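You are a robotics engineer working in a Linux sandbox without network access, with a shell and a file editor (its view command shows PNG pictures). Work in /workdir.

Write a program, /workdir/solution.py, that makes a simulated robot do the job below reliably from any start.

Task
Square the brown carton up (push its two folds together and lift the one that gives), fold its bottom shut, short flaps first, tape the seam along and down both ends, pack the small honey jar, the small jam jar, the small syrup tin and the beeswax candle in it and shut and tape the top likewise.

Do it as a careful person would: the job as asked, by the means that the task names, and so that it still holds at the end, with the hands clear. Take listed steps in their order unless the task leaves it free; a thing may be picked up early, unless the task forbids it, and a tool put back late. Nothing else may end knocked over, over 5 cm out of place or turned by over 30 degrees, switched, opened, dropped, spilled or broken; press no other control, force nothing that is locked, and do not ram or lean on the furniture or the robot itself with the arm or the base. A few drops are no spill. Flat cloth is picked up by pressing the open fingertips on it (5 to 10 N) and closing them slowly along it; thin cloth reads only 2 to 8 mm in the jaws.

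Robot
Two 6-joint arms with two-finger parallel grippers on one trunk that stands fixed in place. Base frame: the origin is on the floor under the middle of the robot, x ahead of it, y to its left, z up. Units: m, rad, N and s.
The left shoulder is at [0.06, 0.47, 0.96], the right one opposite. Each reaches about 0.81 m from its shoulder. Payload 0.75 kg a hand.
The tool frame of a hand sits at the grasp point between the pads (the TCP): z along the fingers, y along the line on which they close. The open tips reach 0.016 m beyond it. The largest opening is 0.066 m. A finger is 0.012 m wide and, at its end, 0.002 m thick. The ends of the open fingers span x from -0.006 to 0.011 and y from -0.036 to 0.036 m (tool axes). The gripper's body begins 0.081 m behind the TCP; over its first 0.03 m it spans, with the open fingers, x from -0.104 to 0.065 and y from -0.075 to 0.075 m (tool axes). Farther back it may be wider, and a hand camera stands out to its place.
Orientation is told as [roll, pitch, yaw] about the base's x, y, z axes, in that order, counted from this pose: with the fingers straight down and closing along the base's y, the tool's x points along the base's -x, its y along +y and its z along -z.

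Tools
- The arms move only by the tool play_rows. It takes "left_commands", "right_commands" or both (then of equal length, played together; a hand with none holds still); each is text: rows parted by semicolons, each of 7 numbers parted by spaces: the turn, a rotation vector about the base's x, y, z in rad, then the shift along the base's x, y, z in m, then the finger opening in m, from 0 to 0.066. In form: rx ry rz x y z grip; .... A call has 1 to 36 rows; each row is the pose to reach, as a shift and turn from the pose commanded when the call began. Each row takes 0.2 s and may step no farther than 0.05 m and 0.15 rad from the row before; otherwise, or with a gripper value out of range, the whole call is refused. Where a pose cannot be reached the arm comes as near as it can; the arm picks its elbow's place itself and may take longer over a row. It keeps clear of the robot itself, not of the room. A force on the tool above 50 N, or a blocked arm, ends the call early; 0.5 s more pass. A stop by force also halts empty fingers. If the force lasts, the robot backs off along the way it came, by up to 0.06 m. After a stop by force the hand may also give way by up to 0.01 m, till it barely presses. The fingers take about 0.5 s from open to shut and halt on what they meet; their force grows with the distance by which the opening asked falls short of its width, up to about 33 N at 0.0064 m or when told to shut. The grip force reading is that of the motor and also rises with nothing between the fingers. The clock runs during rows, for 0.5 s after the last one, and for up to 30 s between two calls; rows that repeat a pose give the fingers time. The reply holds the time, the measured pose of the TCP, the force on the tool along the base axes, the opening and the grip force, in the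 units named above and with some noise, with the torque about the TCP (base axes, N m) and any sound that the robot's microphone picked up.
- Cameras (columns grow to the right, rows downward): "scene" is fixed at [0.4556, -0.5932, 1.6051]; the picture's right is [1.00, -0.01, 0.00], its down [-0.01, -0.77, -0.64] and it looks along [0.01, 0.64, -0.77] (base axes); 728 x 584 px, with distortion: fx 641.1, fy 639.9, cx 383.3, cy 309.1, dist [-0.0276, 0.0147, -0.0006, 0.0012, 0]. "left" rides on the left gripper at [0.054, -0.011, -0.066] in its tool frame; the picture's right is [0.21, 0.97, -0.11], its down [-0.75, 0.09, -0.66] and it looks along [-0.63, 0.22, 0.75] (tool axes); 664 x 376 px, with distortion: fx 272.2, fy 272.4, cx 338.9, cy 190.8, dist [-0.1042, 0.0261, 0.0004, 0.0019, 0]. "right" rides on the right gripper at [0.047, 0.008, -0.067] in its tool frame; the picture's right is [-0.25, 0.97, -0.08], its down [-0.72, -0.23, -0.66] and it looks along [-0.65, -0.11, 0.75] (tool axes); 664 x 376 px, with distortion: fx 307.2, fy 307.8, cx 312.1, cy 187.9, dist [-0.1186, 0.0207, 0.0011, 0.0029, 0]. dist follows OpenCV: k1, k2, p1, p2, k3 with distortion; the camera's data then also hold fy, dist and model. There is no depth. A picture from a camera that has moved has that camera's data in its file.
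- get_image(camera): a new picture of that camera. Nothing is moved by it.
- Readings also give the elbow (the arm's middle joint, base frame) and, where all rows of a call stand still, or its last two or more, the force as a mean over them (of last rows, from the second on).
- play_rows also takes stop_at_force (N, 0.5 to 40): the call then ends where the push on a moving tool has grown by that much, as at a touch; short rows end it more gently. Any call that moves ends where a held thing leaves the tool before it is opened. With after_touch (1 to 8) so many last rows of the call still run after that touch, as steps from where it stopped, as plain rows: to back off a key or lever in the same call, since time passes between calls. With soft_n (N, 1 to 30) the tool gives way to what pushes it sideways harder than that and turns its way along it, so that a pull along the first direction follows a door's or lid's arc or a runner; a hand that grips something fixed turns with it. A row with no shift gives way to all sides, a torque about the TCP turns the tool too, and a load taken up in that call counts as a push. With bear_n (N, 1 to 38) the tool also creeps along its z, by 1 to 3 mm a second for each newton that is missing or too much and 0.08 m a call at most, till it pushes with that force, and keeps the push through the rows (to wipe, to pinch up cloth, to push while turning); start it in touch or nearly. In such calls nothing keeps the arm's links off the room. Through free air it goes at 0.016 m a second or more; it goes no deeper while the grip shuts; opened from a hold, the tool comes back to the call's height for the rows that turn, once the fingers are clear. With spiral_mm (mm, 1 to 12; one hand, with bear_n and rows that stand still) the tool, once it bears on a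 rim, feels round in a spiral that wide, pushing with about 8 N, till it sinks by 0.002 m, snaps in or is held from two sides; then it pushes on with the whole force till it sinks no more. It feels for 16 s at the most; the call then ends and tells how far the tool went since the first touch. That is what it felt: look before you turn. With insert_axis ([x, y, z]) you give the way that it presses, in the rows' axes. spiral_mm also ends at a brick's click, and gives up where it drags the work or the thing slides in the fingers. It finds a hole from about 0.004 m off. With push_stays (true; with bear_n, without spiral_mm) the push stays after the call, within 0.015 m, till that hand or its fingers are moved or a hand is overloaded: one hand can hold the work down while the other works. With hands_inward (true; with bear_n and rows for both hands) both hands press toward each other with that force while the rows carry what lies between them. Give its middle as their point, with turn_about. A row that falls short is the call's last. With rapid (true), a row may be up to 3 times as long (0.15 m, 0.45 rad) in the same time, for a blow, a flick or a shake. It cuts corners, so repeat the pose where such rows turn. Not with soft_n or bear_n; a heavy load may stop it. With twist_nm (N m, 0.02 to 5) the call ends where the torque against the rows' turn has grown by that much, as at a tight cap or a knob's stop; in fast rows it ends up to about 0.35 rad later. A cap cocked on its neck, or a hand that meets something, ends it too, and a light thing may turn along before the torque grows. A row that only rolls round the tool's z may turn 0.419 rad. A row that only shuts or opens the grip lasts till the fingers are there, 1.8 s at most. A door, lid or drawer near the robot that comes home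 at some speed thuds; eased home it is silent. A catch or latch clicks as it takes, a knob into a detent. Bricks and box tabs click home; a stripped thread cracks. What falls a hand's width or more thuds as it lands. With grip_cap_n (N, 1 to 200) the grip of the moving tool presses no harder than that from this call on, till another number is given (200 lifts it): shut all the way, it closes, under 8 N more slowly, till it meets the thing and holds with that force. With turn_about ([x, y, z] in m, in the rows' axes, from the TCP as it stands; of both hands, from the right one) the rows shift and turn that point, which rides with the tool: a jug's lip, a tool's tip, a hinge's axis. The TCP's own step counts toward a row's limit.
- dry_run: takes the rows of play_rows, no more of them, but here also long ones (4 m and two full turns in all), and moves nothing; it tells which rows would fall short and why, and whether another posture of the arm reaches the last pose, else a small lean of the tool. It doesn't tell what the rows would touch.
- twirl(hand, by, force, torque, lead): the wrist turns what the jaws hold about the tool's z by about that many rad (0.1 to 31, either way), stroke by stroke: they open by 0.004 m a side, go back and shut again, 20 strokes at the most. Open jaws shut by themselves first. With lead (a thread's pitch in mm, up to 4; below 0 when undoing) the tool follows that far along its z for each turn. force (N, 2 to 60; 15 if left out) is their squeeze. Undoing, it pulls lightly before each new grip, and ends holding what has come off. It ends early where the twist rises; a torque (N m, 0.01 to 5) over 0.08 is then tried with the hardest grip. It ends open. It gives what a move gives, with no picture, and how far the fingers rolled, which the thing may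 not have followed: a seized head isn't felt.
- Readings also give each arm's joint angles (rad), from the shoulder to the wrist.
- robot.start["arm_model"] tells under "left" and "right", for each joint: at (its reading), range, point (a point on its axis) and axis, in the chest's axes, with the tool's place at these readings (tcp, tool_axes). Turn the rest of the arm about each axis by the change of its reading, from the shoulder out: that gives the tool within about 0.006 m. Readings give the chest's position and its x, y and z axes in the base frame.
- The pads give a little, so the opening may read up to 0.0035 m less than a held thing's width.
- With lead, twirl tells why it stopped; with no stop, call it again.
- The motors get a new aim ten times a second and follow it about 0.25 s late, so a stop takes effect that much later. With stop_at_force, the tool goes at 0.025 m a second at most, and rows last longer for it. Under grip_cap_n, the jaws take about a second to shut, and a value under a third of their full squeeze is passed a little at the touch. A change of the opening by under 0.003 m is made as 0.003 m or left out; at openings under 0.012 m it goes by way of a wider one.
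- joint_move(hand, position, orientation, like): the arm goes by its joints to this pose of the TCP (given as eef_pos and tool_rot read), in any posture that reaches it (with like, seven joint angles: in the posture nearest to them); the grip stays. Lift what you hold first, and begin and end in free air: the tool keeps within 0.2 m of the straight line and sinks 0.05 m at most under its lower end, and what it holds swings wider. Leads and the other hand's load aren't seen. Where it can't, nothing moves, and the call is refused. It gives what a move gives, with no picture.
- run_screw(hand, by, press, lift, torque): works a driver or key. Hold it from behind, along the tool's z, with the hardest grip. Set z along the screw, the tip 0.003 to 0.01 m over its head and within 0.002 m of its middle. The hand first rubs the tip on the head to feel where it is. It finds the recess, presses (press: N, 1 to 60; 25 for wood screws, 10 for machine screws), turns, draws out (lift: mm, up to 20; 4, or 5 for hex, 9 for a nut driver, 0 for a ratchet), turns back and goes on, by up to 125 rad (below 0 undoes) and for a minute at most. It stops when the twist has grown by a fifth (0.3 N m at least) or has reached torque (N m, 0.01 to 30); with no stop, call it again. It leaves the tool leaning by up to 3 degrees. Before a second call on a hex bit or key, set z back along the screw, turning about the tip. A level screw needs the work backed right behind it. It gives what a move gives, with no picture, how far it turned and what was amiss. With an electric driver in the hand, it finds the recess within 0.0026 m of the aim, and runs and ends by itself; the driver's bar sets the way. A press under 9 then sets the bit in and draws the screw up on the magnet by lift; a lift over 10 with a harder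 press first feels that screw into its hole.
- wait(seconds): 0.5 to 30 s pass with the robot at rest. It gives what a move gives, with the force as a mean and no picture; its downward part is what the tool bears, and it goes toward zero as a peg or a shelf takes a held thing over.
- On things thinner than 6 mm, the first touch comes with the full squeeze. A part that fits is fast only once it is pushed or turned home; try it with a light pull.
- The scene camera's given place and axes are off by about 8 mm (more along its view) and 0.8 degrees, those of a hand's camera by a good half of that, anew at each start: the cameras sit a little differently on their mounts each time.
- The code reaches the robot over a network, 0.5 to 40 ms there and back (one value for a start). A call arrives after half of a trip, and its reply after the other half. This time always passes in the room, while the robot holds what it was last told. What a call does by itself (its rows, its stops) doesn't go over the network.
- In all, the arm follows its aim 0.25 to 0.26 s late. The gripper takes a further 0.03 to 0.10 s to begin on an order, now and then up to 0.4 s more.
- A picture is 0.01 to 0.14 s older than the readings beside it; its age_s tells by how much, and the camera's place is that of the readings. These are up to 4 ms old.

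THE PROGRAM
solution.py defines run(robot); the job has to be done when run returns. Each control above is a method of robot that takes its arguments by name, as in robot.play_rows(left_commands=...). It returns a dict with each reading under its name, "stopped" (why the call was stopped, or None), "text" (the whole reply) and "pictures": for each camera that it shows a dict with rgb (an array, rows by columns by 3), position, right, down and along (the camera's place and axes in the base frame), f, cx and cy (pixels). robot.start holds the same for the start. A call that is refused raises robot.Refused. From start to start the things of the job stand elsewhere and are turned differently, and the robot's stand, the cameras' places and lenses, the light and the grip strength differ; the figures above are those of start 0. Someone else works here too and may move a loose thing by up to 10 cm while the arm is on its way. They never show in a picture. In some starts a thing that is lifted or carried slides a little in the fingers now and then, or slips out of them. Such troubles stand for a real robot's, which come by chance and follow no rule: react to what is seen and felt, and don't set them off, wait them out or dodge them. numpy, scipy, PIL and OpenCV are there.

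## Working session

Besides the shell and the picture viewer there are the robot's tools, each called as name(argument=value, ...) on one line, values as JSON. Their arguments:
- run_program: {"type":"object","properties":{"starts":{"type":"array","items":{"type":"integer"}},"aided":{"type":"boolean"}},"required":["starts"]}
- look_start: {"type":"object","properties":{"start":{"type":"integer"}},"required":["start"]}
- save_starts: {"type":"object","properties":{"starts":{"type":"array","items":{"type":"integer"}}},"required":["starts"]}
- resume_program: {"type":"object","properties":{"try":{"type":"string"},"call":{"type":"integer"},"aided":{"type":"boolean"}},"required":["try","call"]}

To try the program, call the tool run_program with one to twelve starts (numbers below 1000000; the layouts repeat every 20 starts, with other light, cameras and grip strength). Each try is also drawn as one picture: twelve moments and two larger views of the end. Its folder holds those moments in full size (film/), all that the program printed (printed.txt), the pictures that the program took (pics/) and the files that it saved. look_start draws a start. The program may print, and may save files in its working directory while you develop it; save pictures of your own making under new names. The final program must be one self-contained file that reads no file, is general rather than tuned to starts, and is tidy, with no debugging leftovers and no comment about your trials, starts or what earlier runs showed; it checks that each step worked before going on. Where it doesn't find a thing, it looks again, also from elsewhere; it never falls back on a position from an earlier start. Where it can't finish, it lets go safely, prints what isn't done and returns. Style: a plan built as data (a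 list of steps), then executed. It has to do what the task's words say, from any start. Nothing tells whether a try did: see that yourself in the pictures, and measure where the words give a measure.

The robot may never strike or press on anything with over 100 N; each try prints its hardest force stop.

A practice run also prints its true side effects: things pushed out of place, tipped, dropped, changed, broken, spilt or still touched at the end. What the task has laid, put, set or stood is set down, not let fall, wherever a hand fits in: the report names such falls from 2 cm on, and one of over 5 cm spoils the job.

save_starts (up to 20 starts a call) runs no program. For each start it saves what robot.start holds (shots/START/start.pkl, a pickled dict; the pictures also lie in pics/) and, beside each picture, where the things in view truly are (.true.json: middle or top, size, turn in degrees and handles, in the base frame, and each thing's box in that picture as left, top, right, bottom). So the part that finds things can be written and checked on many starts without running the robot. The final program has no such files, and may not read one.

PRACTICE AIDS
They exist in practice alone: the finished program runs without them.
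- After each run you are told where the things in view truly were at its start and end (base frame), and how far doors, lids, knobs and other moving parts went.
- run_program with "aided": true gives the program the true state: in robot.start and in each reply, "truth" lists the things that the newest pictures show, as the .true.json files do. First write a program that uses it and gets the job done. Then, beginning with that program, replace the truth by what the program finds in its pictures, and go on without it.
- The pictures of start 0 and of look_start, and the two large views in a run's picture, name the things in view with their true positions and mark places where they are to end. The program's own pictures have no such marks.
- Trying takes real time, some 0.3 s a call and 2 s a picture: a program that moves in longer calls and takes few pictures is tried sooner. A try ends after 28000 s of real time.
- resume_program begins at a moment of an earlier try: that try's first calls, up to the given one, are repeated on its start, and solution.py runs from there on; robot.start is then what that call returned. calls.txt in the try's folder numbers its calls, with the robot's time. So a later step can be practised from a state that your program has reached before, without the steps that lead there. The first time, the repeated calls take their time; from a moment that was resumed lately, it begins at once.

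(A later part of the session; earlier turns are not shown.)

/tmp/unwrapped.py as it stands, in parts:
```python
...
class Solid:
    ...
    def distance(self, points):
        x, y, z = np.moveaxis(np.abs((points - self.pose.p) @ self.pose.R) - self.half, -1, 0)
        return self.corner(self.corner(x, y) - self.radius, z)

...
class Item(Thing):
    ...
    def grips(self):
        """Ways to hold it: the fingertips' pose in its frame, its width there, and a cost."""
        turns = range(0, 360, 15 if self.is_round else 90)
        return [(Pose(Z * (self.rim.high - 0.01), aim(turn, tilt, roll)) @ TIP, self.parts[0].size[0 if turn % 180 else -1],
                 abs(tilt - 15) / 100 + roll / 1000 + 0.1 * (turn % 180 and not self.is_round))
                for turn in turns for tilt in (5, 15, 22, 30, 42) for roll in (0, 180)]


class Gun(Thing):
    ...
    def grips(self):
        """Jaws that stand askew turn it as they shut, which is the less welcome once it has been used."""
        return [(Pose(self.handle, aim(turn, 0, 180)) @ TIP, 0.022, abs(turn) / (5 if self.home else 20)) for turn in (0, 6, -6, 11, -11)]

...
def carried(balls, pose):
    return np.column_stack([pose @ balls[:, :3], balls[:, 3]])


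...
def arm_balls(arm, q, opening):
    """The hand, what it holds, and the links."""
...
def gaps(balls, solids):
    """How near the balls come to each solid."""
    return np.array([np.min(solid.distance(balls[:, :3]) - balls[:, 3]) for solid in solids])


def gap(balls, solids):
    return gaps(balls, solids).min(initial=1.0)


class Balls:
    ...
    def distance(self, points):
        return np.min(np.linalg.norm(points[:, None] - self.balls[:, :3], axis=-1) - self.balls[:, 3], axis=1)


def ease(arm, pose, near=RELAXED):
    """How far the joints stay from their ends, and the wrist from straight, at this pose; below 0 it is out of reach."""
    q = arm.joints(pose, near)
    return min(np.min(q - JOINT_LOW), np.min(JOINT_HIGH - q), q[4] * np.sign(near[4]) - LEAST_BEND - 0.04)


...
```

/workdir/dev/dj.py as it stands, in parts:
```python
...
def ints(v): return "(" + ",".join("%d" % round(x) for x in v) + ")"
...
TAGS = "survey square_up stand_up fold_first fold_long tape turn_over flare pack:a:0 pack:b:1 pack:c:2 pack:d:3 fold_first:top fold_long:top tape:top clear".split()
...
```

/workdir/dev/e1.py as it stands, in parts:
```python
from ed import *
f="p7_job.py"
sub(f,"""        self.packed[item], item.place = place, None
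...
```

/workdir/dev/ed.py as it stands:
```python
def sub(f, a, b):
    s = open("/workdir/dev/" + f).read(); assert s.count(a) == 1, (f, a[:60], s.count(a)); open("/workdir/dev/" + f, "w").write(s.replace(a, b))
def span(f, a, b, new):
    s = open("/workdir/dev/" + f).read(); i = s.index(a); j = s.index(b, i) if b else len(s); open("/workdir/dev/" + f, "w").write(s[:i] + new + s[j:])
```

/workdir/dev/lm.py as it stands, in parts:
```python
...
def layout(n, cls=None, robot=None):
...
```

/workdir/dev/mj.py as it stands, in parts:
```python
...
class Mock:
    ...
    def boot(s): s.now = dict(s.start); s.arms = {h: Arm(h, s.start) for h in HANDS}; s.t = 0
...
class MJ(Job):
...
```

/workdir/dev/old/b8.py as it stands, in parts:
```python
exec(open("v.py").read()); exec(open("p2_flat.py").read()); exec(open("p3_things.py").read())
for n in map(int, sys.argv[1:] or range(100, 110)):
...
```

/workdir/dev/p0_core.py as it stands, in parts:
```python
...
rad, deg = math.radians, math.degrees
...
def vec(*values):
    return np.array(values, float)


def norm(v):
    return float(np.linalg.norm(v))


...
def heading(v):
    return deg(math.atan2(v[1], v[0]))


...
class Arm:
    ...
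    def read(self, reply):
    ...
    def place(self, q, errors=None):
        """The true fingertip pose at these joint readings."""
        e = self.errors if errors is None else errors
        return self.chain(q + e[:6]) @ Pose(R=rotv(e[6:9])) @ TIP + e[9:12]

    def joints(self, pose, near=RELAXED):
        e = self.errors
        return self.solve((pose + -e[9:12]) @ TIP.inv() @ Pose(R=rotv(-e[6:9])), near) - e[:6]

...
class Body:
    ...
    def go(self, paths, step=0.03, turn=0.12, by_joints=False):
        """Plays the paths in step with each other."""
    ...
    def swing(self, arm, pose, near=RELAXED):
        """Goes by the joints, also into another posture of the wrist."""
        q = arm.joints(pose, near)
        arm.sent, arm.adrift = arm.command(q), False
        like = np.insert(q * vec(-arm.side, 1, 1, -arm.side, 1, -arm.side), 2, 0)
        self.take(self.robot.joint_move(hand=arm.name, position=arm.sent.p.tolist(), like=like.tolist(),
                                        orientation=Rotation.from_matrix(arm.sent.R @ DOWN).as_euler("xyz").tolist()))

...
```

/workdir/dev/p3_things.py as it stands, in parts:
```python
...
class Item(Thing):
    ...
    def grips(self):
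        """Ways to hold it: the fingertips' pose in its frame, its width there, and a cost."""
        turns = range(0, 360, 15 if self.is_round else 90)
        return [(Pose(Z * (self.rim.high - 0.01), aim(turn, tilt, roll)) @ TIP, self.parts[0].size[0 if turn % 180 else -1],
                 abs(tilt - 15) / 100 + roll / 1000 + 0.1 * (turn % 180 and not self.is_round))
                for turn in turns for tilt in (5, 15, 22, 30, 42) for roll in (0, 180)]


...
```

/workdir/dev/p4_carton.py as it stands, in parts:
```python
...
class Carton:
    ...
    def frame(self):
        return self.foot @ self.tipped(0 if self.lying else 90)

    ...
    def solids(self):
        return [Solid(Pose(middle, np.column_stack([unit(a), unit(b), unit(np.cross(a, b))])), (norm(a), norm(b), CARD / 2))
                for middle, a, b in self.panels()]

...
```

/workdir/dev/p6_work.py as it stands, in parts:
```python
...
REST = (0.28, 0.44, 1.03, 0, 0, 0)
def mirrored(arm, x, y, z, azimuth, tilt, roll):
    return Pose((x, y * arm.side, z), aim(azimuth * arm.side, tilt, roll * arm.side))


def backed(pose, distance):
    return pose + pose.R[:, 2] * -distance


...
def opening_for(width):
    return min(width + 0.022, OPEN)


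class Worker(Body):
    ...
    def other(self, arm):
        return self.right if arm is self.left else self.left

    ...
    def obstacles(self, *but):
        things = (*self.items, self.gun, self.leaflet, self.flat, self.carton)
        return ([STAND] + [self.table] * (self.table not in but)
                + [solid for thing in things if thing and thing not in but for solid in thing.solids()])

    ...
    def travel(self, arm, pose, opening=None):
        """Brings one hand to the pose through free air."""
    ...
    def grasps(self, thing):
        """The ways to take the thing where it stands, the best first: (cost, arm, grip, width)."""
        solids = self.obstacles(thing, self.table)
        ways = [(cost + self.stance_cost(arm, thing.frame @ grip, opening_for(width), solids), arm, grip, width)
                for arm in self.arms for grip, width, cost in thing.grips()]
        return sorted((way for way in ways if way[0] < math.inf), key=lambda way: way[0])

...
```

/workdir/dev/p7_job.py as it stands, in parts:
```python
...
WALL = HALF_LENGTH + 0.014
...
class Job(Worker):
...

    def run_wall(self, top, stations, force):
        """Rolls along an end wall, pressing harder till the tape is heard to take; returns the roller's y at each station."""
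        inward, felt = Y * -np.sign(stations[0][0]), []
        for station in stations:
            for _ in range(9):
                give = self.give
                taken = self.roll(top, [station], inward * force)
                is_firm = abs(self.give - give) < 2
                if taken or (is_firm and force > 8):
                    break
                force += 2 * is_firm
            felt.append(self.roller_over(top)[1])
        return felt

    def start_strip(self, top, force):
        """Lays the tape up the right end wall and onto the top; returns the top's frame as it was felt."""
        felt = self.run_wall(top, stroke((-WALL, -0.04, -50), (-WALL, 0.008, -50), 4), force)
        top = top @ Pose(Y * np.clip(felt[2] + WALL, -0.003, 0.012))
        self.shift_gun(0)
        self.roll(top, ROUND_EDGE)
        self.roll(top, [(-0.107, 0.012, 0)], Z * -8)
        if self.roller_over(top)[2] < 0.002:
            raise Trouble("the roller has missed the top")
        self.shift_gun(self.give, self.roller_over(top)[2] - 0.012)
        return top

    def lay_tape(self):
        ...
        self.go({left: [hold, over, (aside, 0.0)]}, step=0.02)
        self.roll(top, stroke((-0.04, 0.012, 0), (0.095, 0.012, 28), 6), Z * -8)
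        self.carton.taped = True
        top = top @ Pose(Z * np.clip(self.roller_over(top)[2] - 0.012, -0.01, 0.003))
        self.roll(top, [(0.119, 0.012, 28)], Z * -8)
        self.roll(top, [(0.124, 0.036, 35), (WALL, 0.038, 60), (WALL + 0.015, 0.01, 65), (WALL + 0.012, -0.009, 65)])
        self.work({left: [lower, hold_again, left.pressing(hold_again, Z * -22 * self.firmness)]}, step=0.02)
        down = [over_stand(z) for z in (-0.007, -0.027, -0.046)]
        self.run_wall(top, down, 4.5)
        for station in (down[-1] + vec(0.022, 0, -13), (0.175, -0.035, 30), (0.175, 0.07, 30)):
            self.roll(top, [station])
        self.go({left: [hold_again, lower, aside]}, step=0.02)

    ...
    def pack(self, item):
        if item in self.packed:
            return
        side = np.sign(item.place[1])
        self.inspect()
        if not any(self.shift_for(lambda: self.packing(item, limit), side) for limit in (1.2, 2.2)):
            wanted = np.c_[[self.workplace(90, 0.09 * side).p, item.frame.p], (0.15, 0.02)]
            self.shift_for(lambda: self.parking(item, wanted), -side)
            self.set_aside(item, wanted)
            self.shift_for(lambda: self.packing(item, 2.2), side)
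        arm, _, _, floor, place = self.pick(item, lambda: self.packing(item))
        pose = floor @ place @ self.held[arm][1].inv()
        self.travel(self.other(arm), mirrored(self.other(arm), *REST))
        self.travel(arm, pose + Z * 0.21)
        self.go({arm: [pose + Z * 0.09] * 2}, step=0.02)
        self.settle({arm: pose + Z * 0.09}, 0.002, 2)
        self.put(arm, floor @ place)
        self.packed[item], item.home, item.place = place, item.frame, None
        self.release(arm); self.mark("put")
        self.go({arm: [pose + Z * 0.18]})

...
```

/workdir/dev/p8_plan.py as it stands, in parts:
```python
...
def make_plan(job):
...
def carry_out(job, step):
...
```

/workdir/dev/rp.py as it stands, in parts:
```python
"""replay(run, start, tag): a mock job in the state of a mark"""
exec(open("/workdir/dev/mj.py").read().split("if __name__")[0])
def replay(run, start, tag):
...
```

```bash
cd /workdir; cat > /tmp/dr.py <<'E'
import glob,re,collections
C=collections.Counter(); W=collections.defaultdict(list)
for f in sorted(glob.glob('/workdir/runs/1[01][0-9]*/notes.txt')):
    if int(f.split('/')[-2][:3])<107: continue
    L=open(f).read().split('\n'); i=0
    S=[i for i,l in enumerate(L) if l.startswith('MARK start')]
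    for i in S:
        seq=[];rip=False;res='?'
        for l in L[i+1:]:
            if l.startswith('TEXT'): rip|='rip' in l
            if l.startswith('roll'):
                y,z=map(int,l.split()[1].strip('()').split(',')[1:]); seq.append((y,z,rip)); rip=False
            if l.startswith('lay_tape'): seq.append(None)
            if l.startswith('tape '): res='ok' if '.' not in l[5:30] else l[5:30]; break
            if l.startswith('TROUBLE'): break
        if None not in seq or res=='?': continue
        k=seq.index(None); a=''.join('R' if s[2] else '.' for s in seq[:k] if s[0]<-115 and s[1]<13); b=''.join('R' if s[2] else '.' for s in seq[k+1:] if s[0]<146)
        W['start',a].append((f.split('start')[-1][:3],res)); W['end',b].append((f.split('start')[-1][:3],res))
for k,v in sorted(W.items(),key=lambda kv:(kv[0][0],-len(kv[1]))): print(k,len(v),[x for x in v if x[1]!='ok'] , [x[0] for x in v] if len(v)<4 else '')
E
python3 /tmp/dr.py; sed -n 1,60p dev/mj.py | cut -c1-190 | grep -n -i "jit\|random\|environ"
```

```text
('end', 'RRR') 20 [] 
('end', '.RRR') 17 [] 
('end', 'R.RR') 5 [] 
('end', '....RRR') 4 [] 
('end', 'RR.R') 3 [] ['711', '822', '827']
('end', '.....RRR') 1 [] ['615']
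('end', '.R.RR') 1 [] ['701']
('end', 'R.....RR') 1 [] ['702']
('end', 'R...R') 1 [] ['810']
('end', '.R..R.') 1 [] ['812']
('end', '.R.....R') 1 [] ['819']
('end', '..R..') 1 [('815', '#######################..')] ['815']
('end', '......') 1 [('815', '#######################..')] ['815']
('end', '...R.') 1 [] ['815']
('end', '..R.R') 1 [] ['815']
('start', 'RR..R') 9 [] 
('start', 'RRR') 6 [] 
('start', 'RRR.') 6 [] 
('start', 'RRRR') 6 [] 
('start', 'R.RR') 5 [] 
('start', 'R..R') 4 [] 
('start', 'R.R.R') 3 [('815', '#######################..')] ['812', '815', '815']
('start', 'R.R...R') 2 [] ['615', '702']
('start', 'R..RR') 2 [] ['714', '817']
('start', 'RR.R.') 2 [] ['819', '824']
('start', 'RR.RR') 2 [('815', '#######################..')] ['815', '822']
('start', 'R.R....') 1 [] ['615']
('start', '.RRRR') 1 [] ['705']
('start', 'RR....R') 1 [] ['710']
('start', 'RR.....') 1 [] ['710']
('start', '.RRR.') 1 [] ['711']
('start', 'R....R..R') 1 [] ['702']
('start', 'R.....R.R') 1 [] ['812']
('start', 'R.R.....') 1 [] ['814']
('start', 'R..R....R') 1 [] ['814']
('start', 'R....R.R') 1 [] ['817']
('start', 'R..RRR') 1 [] ['819']
('start', 'RR.R') 1 [] ['822']
```

```bash
cd /workdir/dev; PYTHONPATH=. python3 - <<'E'
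from ed import *
sub("p3_things.py", "for turn in turns for tilt in (5, 15, 22, 30, 42) for roll in (0, 180)]", "for turn in turns for tilt in (5, 15, 22, 30, 42, 54, 66) for roll in (0, 180) if tilt < 60 or not roll]")
sub("p7_job.py", '''    def run_wall(self, top, stations, force):
        """Rolls along an end wall, pressing harder till the tape is heard to take; returns the roller's y at each station."""''',
'''    def run_wall(self, top, stations, force, limit):
        """Rolls along an end wall, pressing harder till the tape is heard to take; returns the roller's y at each station."""''')
sub("p7_job.py", "(is_firm and force > 8)", "(is_firm and force > limit + self.attempt)")
sub("p7_job.py", "(-WALL, 0.008, -50), 4), force)", "(-WALL, 0.008, -50), 4), force, 8)")
sub("p7_job.py", "self.run_wall(top, down, 4.5)", "self.run_wall(top, down, 4.5, 10)")
sub("p7_job.py", '''        self.travel(self.other(arm), mirrored(self.other(arm), *REST))
        self.travel(arm, pose + Z * 0.21)
''', '''        if ease(arm, arm.goal + Z * 0.05) > 0.02:
            self.go({arm: [arm.goal + Z * 0.05]}, step=0.01)
        self.travel(self.other(arm), mirrored(self.other(arm), *REST))
        self.travel(arm, pose + Z * 0.21)
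''')
E
cat mj.py | cut -c1-230
```

```text
"""ideal mock of the job on true layouts: mj.py 'step step' layouts"""
import warnings; warnings.simplefilter("ignore")
exec(open("/workdir/dev/lm.py").read())
class Mock:
    class Refused(Exception): pass
    def boot(s): s.now = dict(s.start); s.arms = {h: Arm(h, s.start) for h in HANDS}; s.t = 0
    def play_rows(s, **k):
        for h, a in s.arms.items():
            if h + "_commands" in k:
                rows = k[h + "_commands"].split(";"); real = getattr(s.j, h); q = real.q_sent.copy(); P = real.chain(q); q[[0, 3, 5]] *= -a.side; w = float(rows[-1].split()[6])
                s.now.update({h + "_eef_pos": list(P.p), h + "_tool_rot": list(Rotation.from_matrix(P.R @ DOWN.T).as_euler("xyz")), h + "_joint angles": list(np.insert(q, 2, 0)), h + "_grip_width": max(w, s.j.between.get(h, 0))})
        s.t += 0.5 + 0.2 * len(rows); s.now["clock"] = s.t; s.now["text"] = "heard: rip snap"
        return dict(s.now)
    def joint_move(s, hand, **k): return s.play_rows(**{hand + "_commands": "0 0 0 0 0 0 %f" % s.now[hand + "_grip_width"]})
    def wait(s, seconds): return dict(s.now)
class MJ(Job):
    def look(s, *e): return []
    def find_again(s, *a): return True
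    def track(s, *a, **k): return True
    def say(s, *a, **k): pass
    peek = gunsay = gauge = say
    def mark(s, *a): pass
    def pick(s, th, choose):
        def c():
            r = choose(); s.between[r[0].name] = r[2]; return r
        p = th.place.copy(); r = super().pick(th, c); s.log.append(th.name[:3] + ints(p[:2] * 100)); return r
    def put(s, arm, frame, *a, **k):
        super().put(arm, frame, *a, **k); s.between[arm.name] = 0; s.log[-1] += ints(frame.p[:2] * 100)
if os.path.exists("/workdir/dev/mj_extra.py"): exec(open("/workdir/dev/mj_extra.py").read())
def mock(n, steps):
    r = Mock(); j = layout(n, MJ, r); r.boot(); r.j = j; j.between = {}; j.log = []; t = time.time()
    try:
        for a in j.arms: j.swing(a, mirrored(a, *REST))
        for name, step in zip(TAGS, make_plan(j)):
            if name in steps: step.act()
        print("    packing -", ",".join("%s%.0f" % (k, v * 1000) for k, v in NEAR.items())); NEAR.clear(); print(n, "ok %.0fs/%.0fs" % (r.t, time.time() - t), *j.log, flush=True)
    except Trouble as e: print(n, name, e, ["%s:%d" % (f.name, f.lineno) for f in traceback.extract_tb(e.__traceback__) if "p7" in f.filename or "p6" in f.filename or "p8" in f.filename], *j.log, flush=True)
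    return j
if __name__ == "__main__" and len(sys.argv) > 1 and sys.argv[0].endswith("mj.py"):
    for n in map(int, sys.argv[2:] or range(20)): mock(n, sys.argv[1].split())
```

```bash
cd /workdir/dev; cat > md.py <<'E'
"""mock with one thing displaced as the hand comes for it: md.py seeds"""
exec(open("/workdir/dev/mj.py").read().split('if __name__ == "__main__" and len')[0])
class MD(MJ):
    def find_again(s, th, *a):
        s.count += 1
        if s.count == s.when:
            p = th.place.copy()
            for _ in range(200):
                a = s.rng.uniform(0, 6.283); th.place = p + s.rng.uniform(0.05, 0.1) * vec(math.cos(a), math.sin(a), 0, 0); B = carried(th.balls, th.frame)
                if gap(B, s.obstacles(th, s.table)) > 0.008 and s.table.distance(B[:, :3] * (1, 1, 0) + Z * (s.level - 0.1)).max() < -0.01 and min(norm((th.frame.p - a.shoulder)[:2]) for a in s.arms) < 0.735: break
            else: th.place = p
            s.log.append("MOVED:" + th.name[:3] + ints(p[:2] * 100) + ints(th.place[:2] * 100))
        return True
def trial(seed):
    r = Mock(); j = layout(seed % 20, MD, r); r.boot(); r.j = j; j.between = {}; j.log = []; j.rng = np.random.default_rng(seed); j.count = 0; j.when = j.rng.integers(1, 9)
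    for a in j.arms: j.swing(a, mirrored(a, *REST))
    for name, step in list(zip(TAGS, make_plan(j)))[1:]:
        try: step.act()
        except (Trouble, StopIteration) as e:
            print(seed, name, repr(e), ["%s:%d" % (f.name, f.lineno) for f in traceback.extract_tb(e.__traceback__) if "/p" in f.filename], *j.log[-4:], flush=True); return j
    print(seed, "ok", len(j.log), flush=True); return j
if sys.argv[0].endswith("md.py"):
    for n in map(int, sys.argv[1:]): trial(n)
E
export OMP_NUM_THREADS=1 OPENBLAS_NUM_THREADS=1; (python3 md.py $(seq 0 39) > /tmp/d1.txt 2>&1 & python3 md.py $(seq 40 79) > /tmp/d2.txt 2>&1; wait); cat /tmp/d1.txt /tmp/d2.txt | grep -c " ok"; cat /tmp/d1.txt /tmp/d2.txt | grep -v " ok" | cut -c1-300
```

```text
Still running in the background as job /tmp/bash_jobs.1000/8c302fa83f6f (pid 24716).
```

```bash
cat /tmp/bash_jobs.1000/8c302fa83f6f/stdout
```

```text
76
12 pack:b:1 Trouble('no hand gets the jam jar into the carton') ['pack:636', 'pick:234', '<lambda>:636', 'packing:605'] syr(47,-34)(58,-37) tap(60,-52)(60,-52) hon(62,23)(48,-7) MOVED:jam(68,-38)(71,-32)
32 pack:d:3 Trouble('no hand gets the candle into the carton') ['pack:636', 'pick:234', '<lambda>:636', 'packing:605'] jam(68,-38)(42,-14) syr(57,-38)(48,-9) can(68,16)(62,24) MOVED:can(62,24)(55,21)
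70 pack:c:2 Trouble('no hand gets the syrup tin into the carton') ['pack:636', 'pick:234', '<lambda>:636', 'packing:605'] tap(41,-48)(41,-48) hon(55,-33)(44,-13) jam(30,36)(38,1) MOVED:syr(55,26)(54,19)
75 pack:c:2 Trouble('no hand gets the syrup tin into the carton') ['pack:636', 'pick:234', '<lambda>:636', 'packing:605'] tap(60,-53)(60,-53) hon(33,-45)(45,-13) jam(65,20)(40,1) MOVED:syr(67,-30)(72,-23)
```

```bash
cd /workdir/dev; python3 - <<'E'
s=open("md.py").read()
a=s.index("        try: step.act()"); b=s.index('    print(seed, "ok"')
s=s[:a]+'''        if not carry_out(j, step._replace(check=None)): print(seed, name, *j.log[-4:], flush=True); return j
'''+s[b:]
open("md.py","w").write(s)
E
export OMP_NUM_THREADS=1 OPENBLAS_NUM_THREADS=1; (python3 md.py 12 32 > /tmp/d1.txt 2>&1 & python3 md.py 70 75 > /tmp/d2.txt 2>&1; wait); cat /tmp/d1.txt /tmp/d2.txt | cut -c1-200; ./mkd
```

```text
Could not pack the jam jar: no hand gets the jam jar into the carton
12 ok 11
Could not pack the candle: no hand gets the candle into the carton
32 ok 11
Could not pack the syrup tin: no hand gets the syrup tin into the carton
70 ok 10
Could not pack the syrup tin: no hand gets the syrup tin into the carton
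Could not pack the syrup tin: there is no room to set the syrup tin aside
Could not pack the syrup tin: there is no room to set the syrup tin aside
Could not pack the syrup tin: there is no room to set the syrup tin aside
Could not pack the syrup tin: there is no room to set the syrup tin aside
75 pack:c:2 tap(60,-53)(60,-53) hon(33,-45)(45,-13) jam(65,20)(40,1) MOVED:syr(67,-30)(72,-23)
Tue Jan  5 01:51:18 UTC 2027
```

```bash
cd /workdir/dev; cat > /tmp/g.py <<'E'
import sys; sys.argv=["x"]
exec(open("/workdir/dev/md.py").read())
TRIES=1
j=trial(75); it=j.items[2]; print(it.place, deg(it.place[3]), j.leaflet.place, j.carton.place, gap(carried(it.balls,it.frame),j.leaflet.solids()))
S=j.obstacles(it,j.table)
for g,w,c in it.grips():
    P=it.frame@g; e=min(ease(j.right,P),ease(j.right,backed(P,0.08)))
    if e>0.0: B=np.vstack([arm_balls(j.right,j.right.joints(backed(P,b)),opening_for(w)) for b in (0,.02,.05)]); G=gaps(B,S); print(int(heading(P.R[:,2])),int(deg(math.acos(-P.R[2,2]))),"%.3f ease %.2f gap %.3f"%(w,e,G.min()),G.argmin(),len(S))
print(len(j.grasps(it)))
E
python3 /tmp/g.py
```

```text
Could not pack the syrup tin: no hand gets the syrup tin into the carton
75 pack:c:2 tap(60,-53)(60,-53) hon(33,-45)(45,-13) jam(65,20)(40,1) MOVED:syr(67,-30)(72,-23)
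[ 0.716 -0.227  0.732 -0.349] -20.0 [ 0.753 -0.063  0.732  0.087] [ 0.415 -0.06   0.732  0.   ] 0.028836567159301125
0
```

run_program(starts=[815,826,832,841,843,845,848,851])

```text
start 815: the program ran to its end; ended at 1061 s after 508 calls; force stops 0; side effects: none; picture: runs/119_start815/film.png
truly, at the start (base frame, m): brown carton middle [0.446, -0.018, 0.733], turned -98.0 degrees; small honey jar middle [0.365, -0.369, 0.765], turned -106.0 degrees; brown carton inside top [0.402, -0.012, 0.82], turned -98.0 degrees; small jam jar middle [0.65, 0.203, 0.762], turned -90.0 degrees; small syrup tin middle [0.668, -0.295, 0.767], turned -20.0 degrees; beeswax candle middle [0.512, 0.196, 0.761], turned -111.0 degrees; brown carton left bottom flap middle [0.362, 0.03, 0.74], turned to 0.0 degrees (shut 90.0, open 0.0); brown carton front bottom flap middle [0.353, -0.005, 0.733], turned to 0.0 degrees (shut 90.0, open 0.0); brown carton left wall middle [0.451, 0.016, 0.74], turned to 2.0 degrees (shut 90.0, open 0.0); brown carton back bottom flap middle [0.328, -0.173, 0.743], turned to 0.0 degrees (shut 90.0, open 0.0); brown carton right bottom flap middle [0.327, -0.208, 0.736], turned to -0.0 degrees (shut 90.0, open 0.0); brown carton back wall middle [0.421, -0.186, 0.743], turned to 178.0 degrees (shut 90.0, open 0.0); brown carton right wall middle [0.416, -0.221, 0.736], turned to 2.0 degrees (shut 90.0, open 0.0); brown carton left top flap middle [0.54, 0.003, 0.74], turned to 0.0 degrees (shut 90.0, open 0.0); brown carton back top flap middle [0.514, -0.2, 0.743], turned to 0.0 degrees (shut 90.0, open 0.0); brown carton front top flap middle [0.539, -0.032, 0.733], turned to 0.0 degrees (shut 90.0, open 0.0)
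truly, at the end (base frame, m): brown carton middle [0.472, -0.005, 0.784], turned -48.0 degrees; brown carton back wall middle [0.348, -0.126, 0.784], turned to 92.3 degrees (shut 90.0, open 0.0); brown carton back top flap middle [0.38, -0.097, 0.834], turned to 90.2 degrees (shut 90.0, open 0.0); brown carton right top flap middle [0.462, -0.125, 0.83], turned to 90.0 degrees (shut 90.0, open 0.0); brown carton right wall middle [0.492, -0.156, 0.784], turned to 87.7 degrees (shut 90.0, open 0.0); red tape gun middle [0.583, -0.521, 0.76], turned -40.0 degrees
truly, parts that move: brown carton left bottom flap turns from 90 (shut) to 0 (open) degrees: 0 at the start, 0 to 136.8 on the way, 89.7 at the end; brown carton front bottom flap turns from 90 (shut) to 0 (open) degrees: 0 at the start, -1.5 to 90.3 on the way, 90 at the end; brown carton left wall turns from 90 (shut) to 0 (open) degrees: 2 at the start, 2 to 96.2 on the way, 87.7 at the end; brown carton back bottom flap turns from 90 (shut) to 0 (open) degrees: 0 at the start, -1.3 to 90.3 on the way, 90 at the end; brown carton right bottom flap turns from 90 (shut) to 0 (open) degrees: -0 at the start, -0 to 96.7 on the way, 89.7 at the end; brown carton back wall turns from 90 (shut) to 0 (open) degrees: 178 at the start, 83.8 to 178 on the way, 92.3 at the end; brown carton right wall turns from 90 (shut) to 0 (open) degrees: 2 at the start, 2 to 96.2 on the way, 87.7 at the end; brown carton left top flap turns from 90 (shut) to 0 (open) degrees: 0 at the start, 0 to 148.4 on the way, 90 at the end
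reached clear

start 826: the program ran to its end; ended at 1010 s after 466 calls; force stops 0; side effects: none; picture: runs/119_start826/film.png
truly, at the start (base frame, m): brown carton middle [0.445, 0.125, 0.74], turned -86.0 degrees; small honey jar middle [0.679, -0.189, 0.773], turned 143.0 degrees; brown carton inside top [0.4, 0.122, 0.827], turned -86.0 degrees; small jam jar middle [0.532, -0.221, 0.77], turned 24.0 degrees; small syrup tin middle [0.412, 0.323, 0.774], turned 88.0 degrees; beeswax candle middle [0.334, 0.426, 0.768], turned -19.0 degrees; brown carton back bottom flap middle [0.363, -0.051, 0.75], turned to 0.0 degrees (shut 90.0, open 0.0); brown carton right bottom flap middle [0.369, -0.086, 0.743], turned to -0.0 degrees (shut 90.0, open 0.0); brown carton back wall middle [0.457, -0.045, 0.75], turned to 178.0 degrees (shut 90.0, open 0.0); brown carton right wall middle [0.459, -0.08, 0.743], turned to 2.0 degrees (shut 90.0, open 0.0); brown carton left bottom flap middle [0.352, 0.153, 0.747], turned to 0.0 degrees (shut 90.0, open 0.0); brown carton left wall middle [0.442, 0.16, 0.747], turned to 2.0 degrees (shut 90.0, open 0.0); brown carton front bottom flap middle [0.351, 0.118, 0.74], turned to 0.0 degrees (shut 90.0, open 0.0); brown carton back top flap middle [0.55, -0.038, 0.75], turned to 0.0 degrees (shut 90.0, open 0.0); brown carton right top flap middle [0.549, -0.073, 0.743], turned to -0.0 degrees (shut 90.0, open 0.0); brown carton left top flap middle [0.532, 0.166, 0.747], turned to 0.0 degrees (shut 90.0, open 0.0)
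truly, at the end (base frame, m): brown carton middle [0.467, -0.004, 0.791], turned -47.0 degrees; brown carton back wall middle [0.341, -0.123, 0.791], turned to 90.1 degrees (shut 90.0, open 0.0); brown carton back top flap middle [0.372, -0.094, 0.841], turned to 90.2 degrees (shut 90.0, open 0.0); brown carton right top flap middle [0.458, -0.121, 0.838], turned to 90.0 degrees (shut 90.0, open 0.0); brown carton right wall middle [0.488, -0.152, 0.791], turned to 89.9 degrees (shut 90.0, open 0.0); red tape gun middle [0.587, -0.353, 0.768], turned -24.0 degrees
truly, parts that move: brown carton back bottom flap turns from 90 (shut) to 0 (open) degrees: 0 at the start, -1.8 to 90.3 on the way, 90 at the end; brown carton right bottom flap turns from 90 (shut) to 0 (open) degrees: -0 at the start, -0 to 102.3 on the way, 89.7 at the end; brown carton back wall turns from 90 (shut) to 0 (open) degrees: 178 at the start, 82.4 to 178 on the way, 90.1 at the end; brown carton right wall turns from 90 (shut) to 0 (open) degrees: 2 at the start, 2 to 97.6 on the way, 89.9 at the end; brown carton left bottom flap turns from 90 (shut) to 0 (open) degrees: 0 at the start, 0 to 149.1 on the way, 89.7 at the end; brown carton left wall turns from 90 (shut) to 0 (open) degrees: 2 at the start, 2 to 97.6 on the way, 89.9 at the end; brown carton front bottom flap turns from 90 (shut) to 0 (open) degrees: 0 at the start, 0 to 90.3 on the way, 90 at the end; brown carton back top flap turns from 90 (shut) to 0 (open) degrees: 0 at the start, -11.1 to 90.3 on the way, 90.2 at the end
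reached clear

start 832: the program ran to its end; ended at 1270 s after 619 calls; force stops 0; side effects: none; picture: runs/119_start832/film.png
truly, at the start (base frame, m): brown carton middle [0.47, -0.013, 0.735], turned -87.0 degrees; small honey jar middle [0.598, 0.182, 0.767], turned -10.0 degrees; brown carton inside top [0.426, -0.016, 0.822], turned -87.0 degrees; small jam jar middle [0.678, -0.378, 0.764], turned 4.0 degrees; small syrup tin middle [0.472, -0.345, 0.769], turned -77.0 degrees; beeswax candle middle [0.684, 0.157, 0.763], turned -61.0 degrees; brown carton back bottom flap middle [0.387, -0.189, 0.745], turned to 0.0 degrees (shut 90.0, open 0.0); brown carton back wall middle [0.48, -0.183, 0.745], turned to 178.0 degrees (shut 90.0, open 0.0); brown carton front bottom flap middle [0.377, -0.019, 0.735], turned to 0.0 degrees (shut 90.0, open 0.0); brown carton left bottom flap middle [0.378, 0.016, 0.742], turned to 0.0 degrees (shut 90.0, open 0.0); brown carton left wall middle [0.468, 0.022, 0.742], turned to 2.0 degrees (shut 90.0, open 0.0); brown carton back top flap middle [0.574, -0.177, 0.745], turned to 0.0 degrees (shut 90.0, open 0.0); brown carton front top flap middle [0.564, -0.008, 0.735], turned to 0.0 degrees (shut 90.0, open 0.0); brown carton left top flap middle [0.558, 0.027, 0.742], turned to 0.0 degrees (shut 90.0, open 0.0)
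truly, at the end (base frame, m): brown carton middle [0.506, -0.002, 0.786], turned -47.0 degrees; brown carton back wall middle [0.38, -0.121, 0.786], turned to 90.9 degrees (shut 90.0, open 0.0); brown carton back top flap middle [0.412, -0.092, 0.836], turned to 90.2 degrees (shut 90.0, open 0.0); red tape gun middle [0.597, -0.524, 0.762], turned 52.0 degrees; brown carton right top flap middle [0.496, -0.12, 0.832], turned to 90.0 degrees (shut 90.0, open 0.0)
truly, parts that move: brown carton back bottom flap turns from 90 (shut) to 0 (open) degrees: 0 at the start, -2 to 90.3 on the way, 90 at the end; brown carton back wall turns from 90 (shut) to 0 (open) degrees: 178 at the start, 85 to 178 on the way, 90.9 at the end; brown carton front bottom flap turns from 90 (shut) to 0 (open) degrees: 0 at the start, 0 to 90.3 on the way, 90 at the end; brown carton left bottom flap turns from 90 (shut) to 0 (open) degrees: 0 at the start, 0 to 148.2 on the way, 89.7 at the end; brown carton left wall turns from 90 (shut) to 0 (open) degrees: 2 at the start, 2 to 95 on the way, 89.1 at the end; brown carton back top flap turns from 90 (shut) to 0 (open) degrees: 0 at the start, -11.8 to 90.3 on the way, 90.2 at the end; brown carton front top flap turns from 90 (shut) to 0 (open) degrees: 0 at the start, -9.1 to 90.3 on the way, 90.3 at the end; brown carton left top flap turns from 90 (shut) to 0 (open) degrees: 0 at the start, -0.6 to 149 on the way, 90 at the end
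Could not pack the candle: the fingers do not get hold of the candle
Could not pack the candle: the fingers do not get hold of the candle
Could not pack the candle: the fingers do not get hold of the candle
Could not pack the candle: the fingers do not get hold of the candle
reached clear

start 841: the program ran to its end; ended at 1010 s after 476 calls; force stops 0; side effects: none; picture: runs/119_start841/film.png
truly, at the start (base frame, m): brown carton middle [0.487, 0.015, 0.733], turned -91.0 degrees; small honey jar middle [0.301, -0.303, 0.765], turned -161.0 degrees; brown carton inside top [0.443, 0.015, 0.819], turned -91.0 degrees; small jam jar middle [0.469, 0.222, 0.762], turned 89.0 degrees; small syrup tin middle [0.363, 0.241, 0.766], turned 18.0 degrees; beeswax candle middle [0.487, -0.315, 0.76], turned 67.0 degrees; brown carton left bottom flap middle [0.398, 0.051, 0.74], turned to 0.0 degrees (shut 90.0, open 0.0); brown carton front bottom flap middle [0.394, 0.016, 0.733], turned to 0.0 degrees (shut 90.0, open 0.0); brown carton back bottom flap middle [0.391, -0.154, 0.742], turned to 0.0 degrees (shut 90.0, open 0.0); brown carton left wall middle [0.488, 0.05, 0.74], turned to 2.0 degrees (shut 90.0, open 0.0); brown carton back wall middle [0.485, -0.155, 0.742], turned to 178.0 degrees (shut 90.0, open 0.0); brown carton left top flap middle [0.578, 0.049, 0.74], turned to 0.0 degrees (shut 90.0, open 0.0); brown carton front top flap middle [0.581, 0.013, 0.733], turned to 0.0 degrees (shut 90.0, open 0.0); brown carton back top flap middle [0.579, -0.156, 0.742], turned to 0.0 degrees (shut 90.0, open 0.0)
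truly, at the end (base frame, m): brown carton middle [0.465, -0.008, 0.783], turned -46.0 degrees; red tape gun middle [0.491, -0.487, 0.76], turned -26.0 degrees; brown carton back wall middle [0.344, -0.133, 0.783], turned to 92.3 degrees (shut 90.0, open 0.0); brown carton back top flap middle [0.375, -0.103, 0.834], turned to 90.2 degrees (shut 90.0, open 0.0); brown carton right top flap middle [0.457, -0.128, 0.83], turned to 90.0 degrees (shut 90.0, open 0.0); brown carton right wall middle [0.488, -0.159, 0.783], turned to 87.7 degrees (shut 90.0, open 0.0)
truly, parts that move: brown carton left bottom flap turns from 90 (shut) to 0 (open) degrees: 0 at the start, 0 to 136.4 on the way, 89.7 at the end; brown carton front bottom flap turns from 90 (shut) to 0 (open) degrees: 0 at the start, -0.2 to 90.3 on the way, 90 at the end; brown carton back bottom flap turns from 90 (shut) to 0 (open) degrees: 0 at the start, -1.2 to 90.3 on the way, 90 at the end; brown carton left wall turns from 90 (shut) to 0 (open) degrees: 2 at the start, 2 to 94 on the way, 87.7 at the end; brown carton back wall turns from 90 (shut) to 0 (open) degrees: 178 at the start, 86 to 178 on the way, 92.3 at the end; brown carton left top flap turns from 90 (shut) to 0 (open) degrees: 0 at the start, 0 to 148.6 on the way, 90 at the end; brown carton front top flap turns from 90 (shut) to 0 (open) degrees: 0 at the start, -12.9 to 90.3 on the way, 90.3 at the end; brown carton back top flap turns from 90 (shut) to 0 (open) degrees: 0 at the start, -11 to 90.3 on the way, 90.2 at the end
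reached clear

start 843: the program ran to its end; ended at 1181 s after 519 calls; force stops 0; side effects: none; picture: runs/119_start843/film.png
truly, at the start (base frame, m): brown carton middle [0.443, 0.155, 0.739], turned -91.0 degrees; small honey jar middle [0.548, -0.183, 0.772], turned 129.0 degrees; brown carton inside top [0.398, 0.155, 0.826], turned -91.0 degrees; small jam jar middle [0.333, 0.387, 0.769], turned -74.0 degrees; small syrup tin middle [0.559, 0.342, 0.773], turned 150.0 degrees; beeswax candle middle [0.485, -0.194, 0.767], turned 71.0 degrees; brown carton back bottom flap middle [0.346, -0.014, 0.749], turned to 0.0 degrees (shut 90.0, open 0.0); brown carton back wall middle [0.44, -0.015, 0.749], turned to 178.0 degrees (shut 90.0, open 0.0); brown carton back top flap middle [0.534, -0.017, 0.749], turned to 0.0 degrees (shut 90.0, open 0.0); brown carton front bottom flap middle [0.349, 0.156, 0.739], turned to 0.0 degrees (shut 90.0, open 0.0); brown carton left bottom flap middle [0.353, 0.191, 0.746], turned to 0.0 degrees (shut 90.0, open 0.0); brown carton left wall middle [0.443, 0.19, 0.746], turned to 2.0 degrees (shut 90.0, open 0.0); brown carton front top flap middle [0.537, 0.153, 0.739], turned to 0.0 degrees (shut 90.0, open 0.0); brown carton left top flap middle [0.533, 0.188, 0.746], turned to 0.0 degrees (shut 90.0, open 0.0); red tape gun middle [0.58, -0.313, 0.767], turned 22.0 degrees
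truly, at the end (base frame, m): brown carton middle [0.339, -0.116, 0.874], turned -46.0 degrees; small honey jar middle [0.555, -0.449, 0.772], turned 129.0 degrees; brown carton inside top [0.402, -0.056, 0.919], turned -46.0 degrees; small jam jar middle [0.333, 0.387, 0.769], turned -74.0 degrees; small syrup tin middle [0.559, 0.342, 0.773], turned 150.0 degrees; beeswax candle middle [0.45, -0.467, 0.767], turned 71.0 degrees; brown carton front bottom flap middle [0.37, -0.086, 0.925], turned to 90.2 degrees (shut 90.0, open 0.0); brown carton right bottom flap middle [0.459, -0.113, 0.921], turned to 90.0 degrees (shut 90.0, open 0.0); brown carton right wall middle [0.488, -0.145, 0.874], turned to 88.1 degrees (shut 90.0, open 0.0); red tape gun middle [0.523, -0.321, 0.767], turned 32.0 degrees; brown carton front top flap middle [0.339, -0.116, 0.78], turned to -0.5 degrees (shut 90.0, open 0.0); brown carton right top flap middle [0.488, -0.145, 0.784], turned to 0.0 degrees (shut 90.0, open 0.0); brown carton left wall middle [0.319, 0.03, 0.874], turned to 88.1 degrees (shut 90.0, open 0.0)
truly, parts that move: brown carton back bottom flap turns from 90 (shut) to 0 (open) degrees: 0 at the start, -1.9 to 90.3 on the way, 90.3 at the end; brown carton back wall turns from 90 (shut) to 0 (open) degrees: 178 at the start, 79.2 to 178 on the way, 91.9 at the end; brown carton back top flap turns from 90 (shut) to 0 (open) degrees: 0 at the start, -0.8 to 2.2 on the way, 0.9 at the end; brown carton front bottom flap turns from 90 (shut) to 0 (open) degrees: 0 at the start, -1.1 to 90.3 on the way, 90.2 at the end; brown carton left bottom flap turns from 90 (shut) to 0 (open) degrees: 0 at the start, 0 to 145.8 on the way, 90 at the end; brown carton left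 wall turns from 90 (shut) to 0 (open) degrees: 2 at the start, 2 to 100.8 on the way, 88.1 at the end; brown carton front top flap turns from 90 (shut) to 0 (open) degrees: 0 at the start, -1.6 to 0.9 on the way, -0.5 at the end; brown carton left top flap turns from 90 (shut) to 0 (open) degrees: 0 at the start, 0 to 1.3 on the way, 1.1 at the end
Could not tape the bottom: the tape has gaps
Could not tape the bottom: the tape has gaps
Could not tape the bottom: the tape has gaps
Could not tape the bottom: the tape has gaps
Could not tape the bottom: the tape has gaps
NOT DONE tape

start 845: the program ran to its end; ended at 985 s after 455 calls; force stops 0; side effects: none; picture: runs/119_start845/film.png
truly, at the start (base frame, m): brown carton middle [0.454, -0.031, 0.742], turned -104.0 degrees; small honey jar middle [0.495, -0.432, 0.774], turned 9.0 degrees; brown carton inside top [0.411, -0.02, 0.829], turned -104.0 degrees; small jam jar middle [0.394, 0.175, 0.771], turned 138.0 degrees; small syrup tin middle [0.572, 0.195, 0.776], turned -62.0 degrees; beeswax candle middle [0.269, -0.387, 0.77], turned 114.0 degrees; brown carton left bottom flap middle [0.375, 0.025, 0.749], turned to 0.0 degrees (shut 90.0, open 0.0); brown carton front bottom flap middle [0.363, -0.008, 0.742], turned to 0.0 degrees (shut 90.0, open 0.0); brown carton left wall middle [0.463, 0.003, 0.749], turned to 2.0 degrees (shut 90.0, open 0.0); brown carton back bottom flap middle [0.321, -0.173, 0.752], turned to 0.0 degrees (shut 90.0, open 0.0); brown carton right bottom flap middle [0.317, -0.208, 0.745], turned to -0.0 degrees (shut 90.0, open 0.0); brown carton back wall middle [0.412, -0.196, 0.752], turned to 178.0 degrees (shut 90.0, open 0.0);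 brown carton left top flap middle [0.55, -0.019, 0.749], turned to 0.0 degrees (shut 90.0, open 0.0); brown carton front top flap middle [0.545, -0.054, 0.742], turned to 0.0 degrees (shut 90.0, open 0.0); brown carton back top flap middle [0.503, -0.219, 0.752], turned to 0.0 degrees (shut 90.0, open 0.0)
truly, at the end (base frame, m): brown carton middle [0.465, -0.01, 0.792], turned -44.0 degrees; red tape gun middle [0.39, -0.532, 0.769], turned -35.0 degrees; brown carton back wall middle [0.347, -0.138, 0.792], turned to 91.8 degrees (shut 90.0, open 0.0); brown carton back top flap middle [0.377, -0.107, 0.843], turned to 90.2 degrees (shut 90.0, open 0.0); brown carton right top flap middle [0.462, -0.13, 0.839], turned to 90.0 degrees (shut 90.0, open 0.0); brown carton right wall middle [0.493, -0.159, 0.792], turned to 88.2 degrees (shut 90.0, open 0.0)
truly, parts that move: brown carton left bottom flap turns from 90 (shut) to 0 (open) degrees: 0 at the start, 0 to 142.6 on the way, 89.7 at the end; brown carton front bottom flap turns from 90 (shut) to 0 (open) degrees: 0 at the start, -0.3 to 90.3 on the way, 90 at the end; brown carton left wall turns from 90 (shut) to 0 (open) degrees: 2 at the start, 2 to 95 on the way, 88.2 at the end; brown carton back bottom flap turns from 90 (shut) to 0 (open) degrees: 0 at the start, -0.8 to 90.3 on the way, 90 at the end; brown carton right bottom flap turns from 90 (shut) to 0 (open) degrees: -0 at the start, -0 to 98.8 on the way, 89.7 at the end; brown carton back wall turns from 90 (shut) to 0 (open) degrees: 178 at the start, 85 to 178 on the way, 91.8 at the end; brown carton left top flap turns from 90 (shut) to 0 (open) degrees: 0 at the start, 0 to 148.9 on the way, 90 at the end; brown carton front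 top flap turns from 90 (shut) to 0 (open) degrees: 0 at the start, -12.2 to 90.3 on the way, 90.3 at the end
reached clear

start 848: the program ran to its end; ended at 1217 s after 561 calls; force stops 0; side effects: none; picture: runs/119_start848/film.png
truly, at the start (base frame, m): brown carton middle [0.453, 0.035, 0.733], turned -101.0 degrees; small honey jar middle [0.37, -0.324, 0.765], turned -25.0 degrees; brown carton inside top [0.41, 0.044, 0.82], turned -101.0 degrees; small jam jar middle [0.614, 0.293, 0.762], turned -13.0 degrees; small syrup tin middle [0.603, 0.22, 0.767], turned 33.0 degrees; beeswax candle middle [0.602, -0.31, 0.76], turned -23.0 degrees; brown carton back bottom flap middle [0.329, -0.114, 0.743], turned to 0.0 degrees (shut 90.0, open 0.0); brown carton back wall middle [0.422, -0.131, 0.743], turned to 178.0 degrees (shut 90.0, open 0.0); brown carton front bottom flap middle [0.361, 0.053, 0.733], turned to 0.0 degrees (shut 90.0, open 0.0); brown carton back top flap middle [0.514, -0.149, 0.743], turned to 0.0 degrees (shut 90.0, open 0.0); brown carton left bottom flap middle [0.372, 0.087, 0.74], turned to 0.0 degrees (shut 90.0, open 0.0); brown carton left wall middle [0.46, 0.07, 0.74], turned to 2.0 degrees (shut 90.0, open 0.0); brown carton front top flap middle [0.546, 0.018, 0.733], turned to 0.0 degrees (shut 90.0, open 0.0); brown carton left top flap middle [0.548, 0.053, 0.74], turned to 0.0 degrees (shut 90.0, open 0.0); red tape gun middle [0.451, -0.45, 0.76], turned 31.0 degrees
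truly, at the end (base frame, m): brown carton middle [0.473, -0.006, 0.784], turned -50.0 degrees; red tape gun middle [0.422, -0.457, 0.76], turned 29.0 degrees; brown carton back top flap middle [0.376, -0.093, 0.834], turned to 90.2 degrees (shut 90.0, open 0.0); brown carton back wall middle [0.343, -0.121, 0.784], turned to 91.4 degrees (shut 90.0, open 0.0); brown carton right top flap middle [0.458, -0.124, 0.83], turned to 90.0 degrees (shut 90.0, open 0.0); brown carton right wall middle [0.487, -0.157, 0.784], turned to 88.6 degrees (shut 90.0, open 0.0)
truly, parts that move: brown carton back bottom flap turns from 90 (shut) to 0 (open) degrees: 0 at the start, -1 to 90.3 on the way, 90 at the end; brown carton back wall turns from 90 (shut) to 0 (open) degrees: 178 at the start, 85.5 to 178 on the way, 91.4 at the end; brown carton front bottom flap turns from 90 (shut) to 0 (open) degrees: 0 at the start, -1.6 to 90.3 on the way, 90 at the end; brown carton back top flap turns from 90 (shut) to 0 (open) degrees: 0 at the start, -12.1 to 90.3 on the way, 90.2 at the end; brown carton left bottom flap turns from 90 (shut) to 0 (open) degrees: 0 at the start, 0 to 143 on the way, 89.7 at the end; brown carton left wall turns from 90 (shut) to 0 (open) degrees: 2 at the start, 2 to 94.5 on the way, 88.6 at the end; brown carton front top flap turns from 90 (shut) to 0 (open) degrees: 0 at the start, -9.1 to 90.3 on the way, 90.3 at the end; brown carton left top flap turns from 90 (shut) to 0 (open) degrees: 0 at the start, 0 to 149.1 on the way, 90 at the end
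Could not tape the bottom: the tape has gaps
reached clear

start 851: the program ran to its end; ended at 1781 s after 801 calls; force stops 0; side effects: none; picture: runs/119_start851/film.png
truly, at the start (base frame, m): brown carton middle [0.381, -0.037, 0.746], turned -85.0 degrees; small honey jar middle [0.366, -0.356, 0.779], turned -151.0 degrees; brown carton inside top [0.337, -0.04, 0.833], turned -85.0 degrees; small jam jar middle [0.637, -0.384, 0.776], turned 58.0 degrees; small syrup tin middle [0.475, 0.291, 0.78], turned 8.0 degrees; beeswax candle middle [0.436, 0.157, 0.773], turned 2.0 degrees; brown carton back wall middle [0.395, -0.206, 0.756], turned to 178.0 degrees (shut 90.0, open 0.0); brown carton back bottom flap middle [0.301, -0.214, 0.756], turned to 0.0 degrees (shut 90.0, open 0.0); brown carton left bottom flap middle [0.289, -0.009, 0.753], turned to 0.0 degrees (shut 90.0, open 0.0); brown carton left wall middle [0.378, -0.002, 0.753], turned to 2.0 degrees (shut 90.0, open 0.0); brown carton front bottom flap middle [0.288, -0.044, 0.746], turned to 0.0 degrees (shut 90.0, open 0.0); brown carton back top flap middle [0.488, -0.198, 0.756], turned to 0.0 degrees (shut 90.0, open 0.0); brown carton left top flap middle [0.468, 0.006, 0.753], turned to 0.0 degrees (shut 90.0, open 0.0); brown carton front top flap middle [0.475, -0.029, 0.746], turned to 0.0 degrees (shut 90.0, open 0.0); red tape gun middle [0.387, -0.531, 0.774], turned -10.0 degrees
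truly, at the end (base frame, m): brown carton middle [0.409, -0.021, 0.797], turned -52.0 degrees; red tape gun middle [0.332, -0.527, 0.774], turned 3.0 degrees; brown carton right top flap middle [0.391, -0.14, 0.844], turned to 90.0 degrees (shut 90.0, open 0.0); brown carton back top flap middle [0.311, -0.107, 0.847], turned to 90.2 degrees (shut 90.0, open 0.0); brown carton right wall middle [0.419, -0.173, 0.797], turned to 87.7 degrees (shut 90.0, open 0.0); brown carton back wall middle [0.277, -0.134, 0.797], turned to 92.3 degrees (shut 90.0, open 0.0); brown carton front top flap middle [0.375, -0.048, 0.847], turned to 90.3 degrees (shut 90.0, open 0.0)
truly, parts that move: brown carton back wall turns from 90 (shut) to 0 (open) degrees: 178 at the start, 83.5 to 178 on the way, 92.3 at the end; brown carton back bottom flap turns from 90 (shut) to 0 (open) degrees: 0 at the start, -1.7 to 90.3 on the way, 90 at the end; brown carton left bottom flap turns from 90 (shut) to 0 (open) degrees: 0 at the start, 0 to 138.5 on the way, 89.7 at the end; brown carton left wall turns from 90 (shut) to 0 (open) degrees: 2 at the start, 2 to 96.5 on the way, 87.7 at the end; brown carton front bottom flap turns from 90 (shut) to 0 (open) degrees: 0 at the start, -0.8 to 90.3 on the way, 90 at the end; brown carton back top flap turns from 90 (shut) to 0 (open) degrees: 0 at the start, -11.6 to 90.3 on the way, 90.2 at the end; brown carton left top flap turns from 90 (shut) to 0 (open) degrees: 0 at the start, 0 to 148.6 on the way, 90 at the end; brown carton front top flap turns from 90 (shut) to 0 (open) degrees: 0 at the start, -13.4 to 90.3 on the way, 90.3 at the end
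Could not tape the top: the tape has gaps
Could not tape the top: the tape has gaps
Could not tape the top: the tape has gaps
Could not tape the top: the tape has gaps
Could not tape the top: the tape has gaps
NOT DONE tape:top
```

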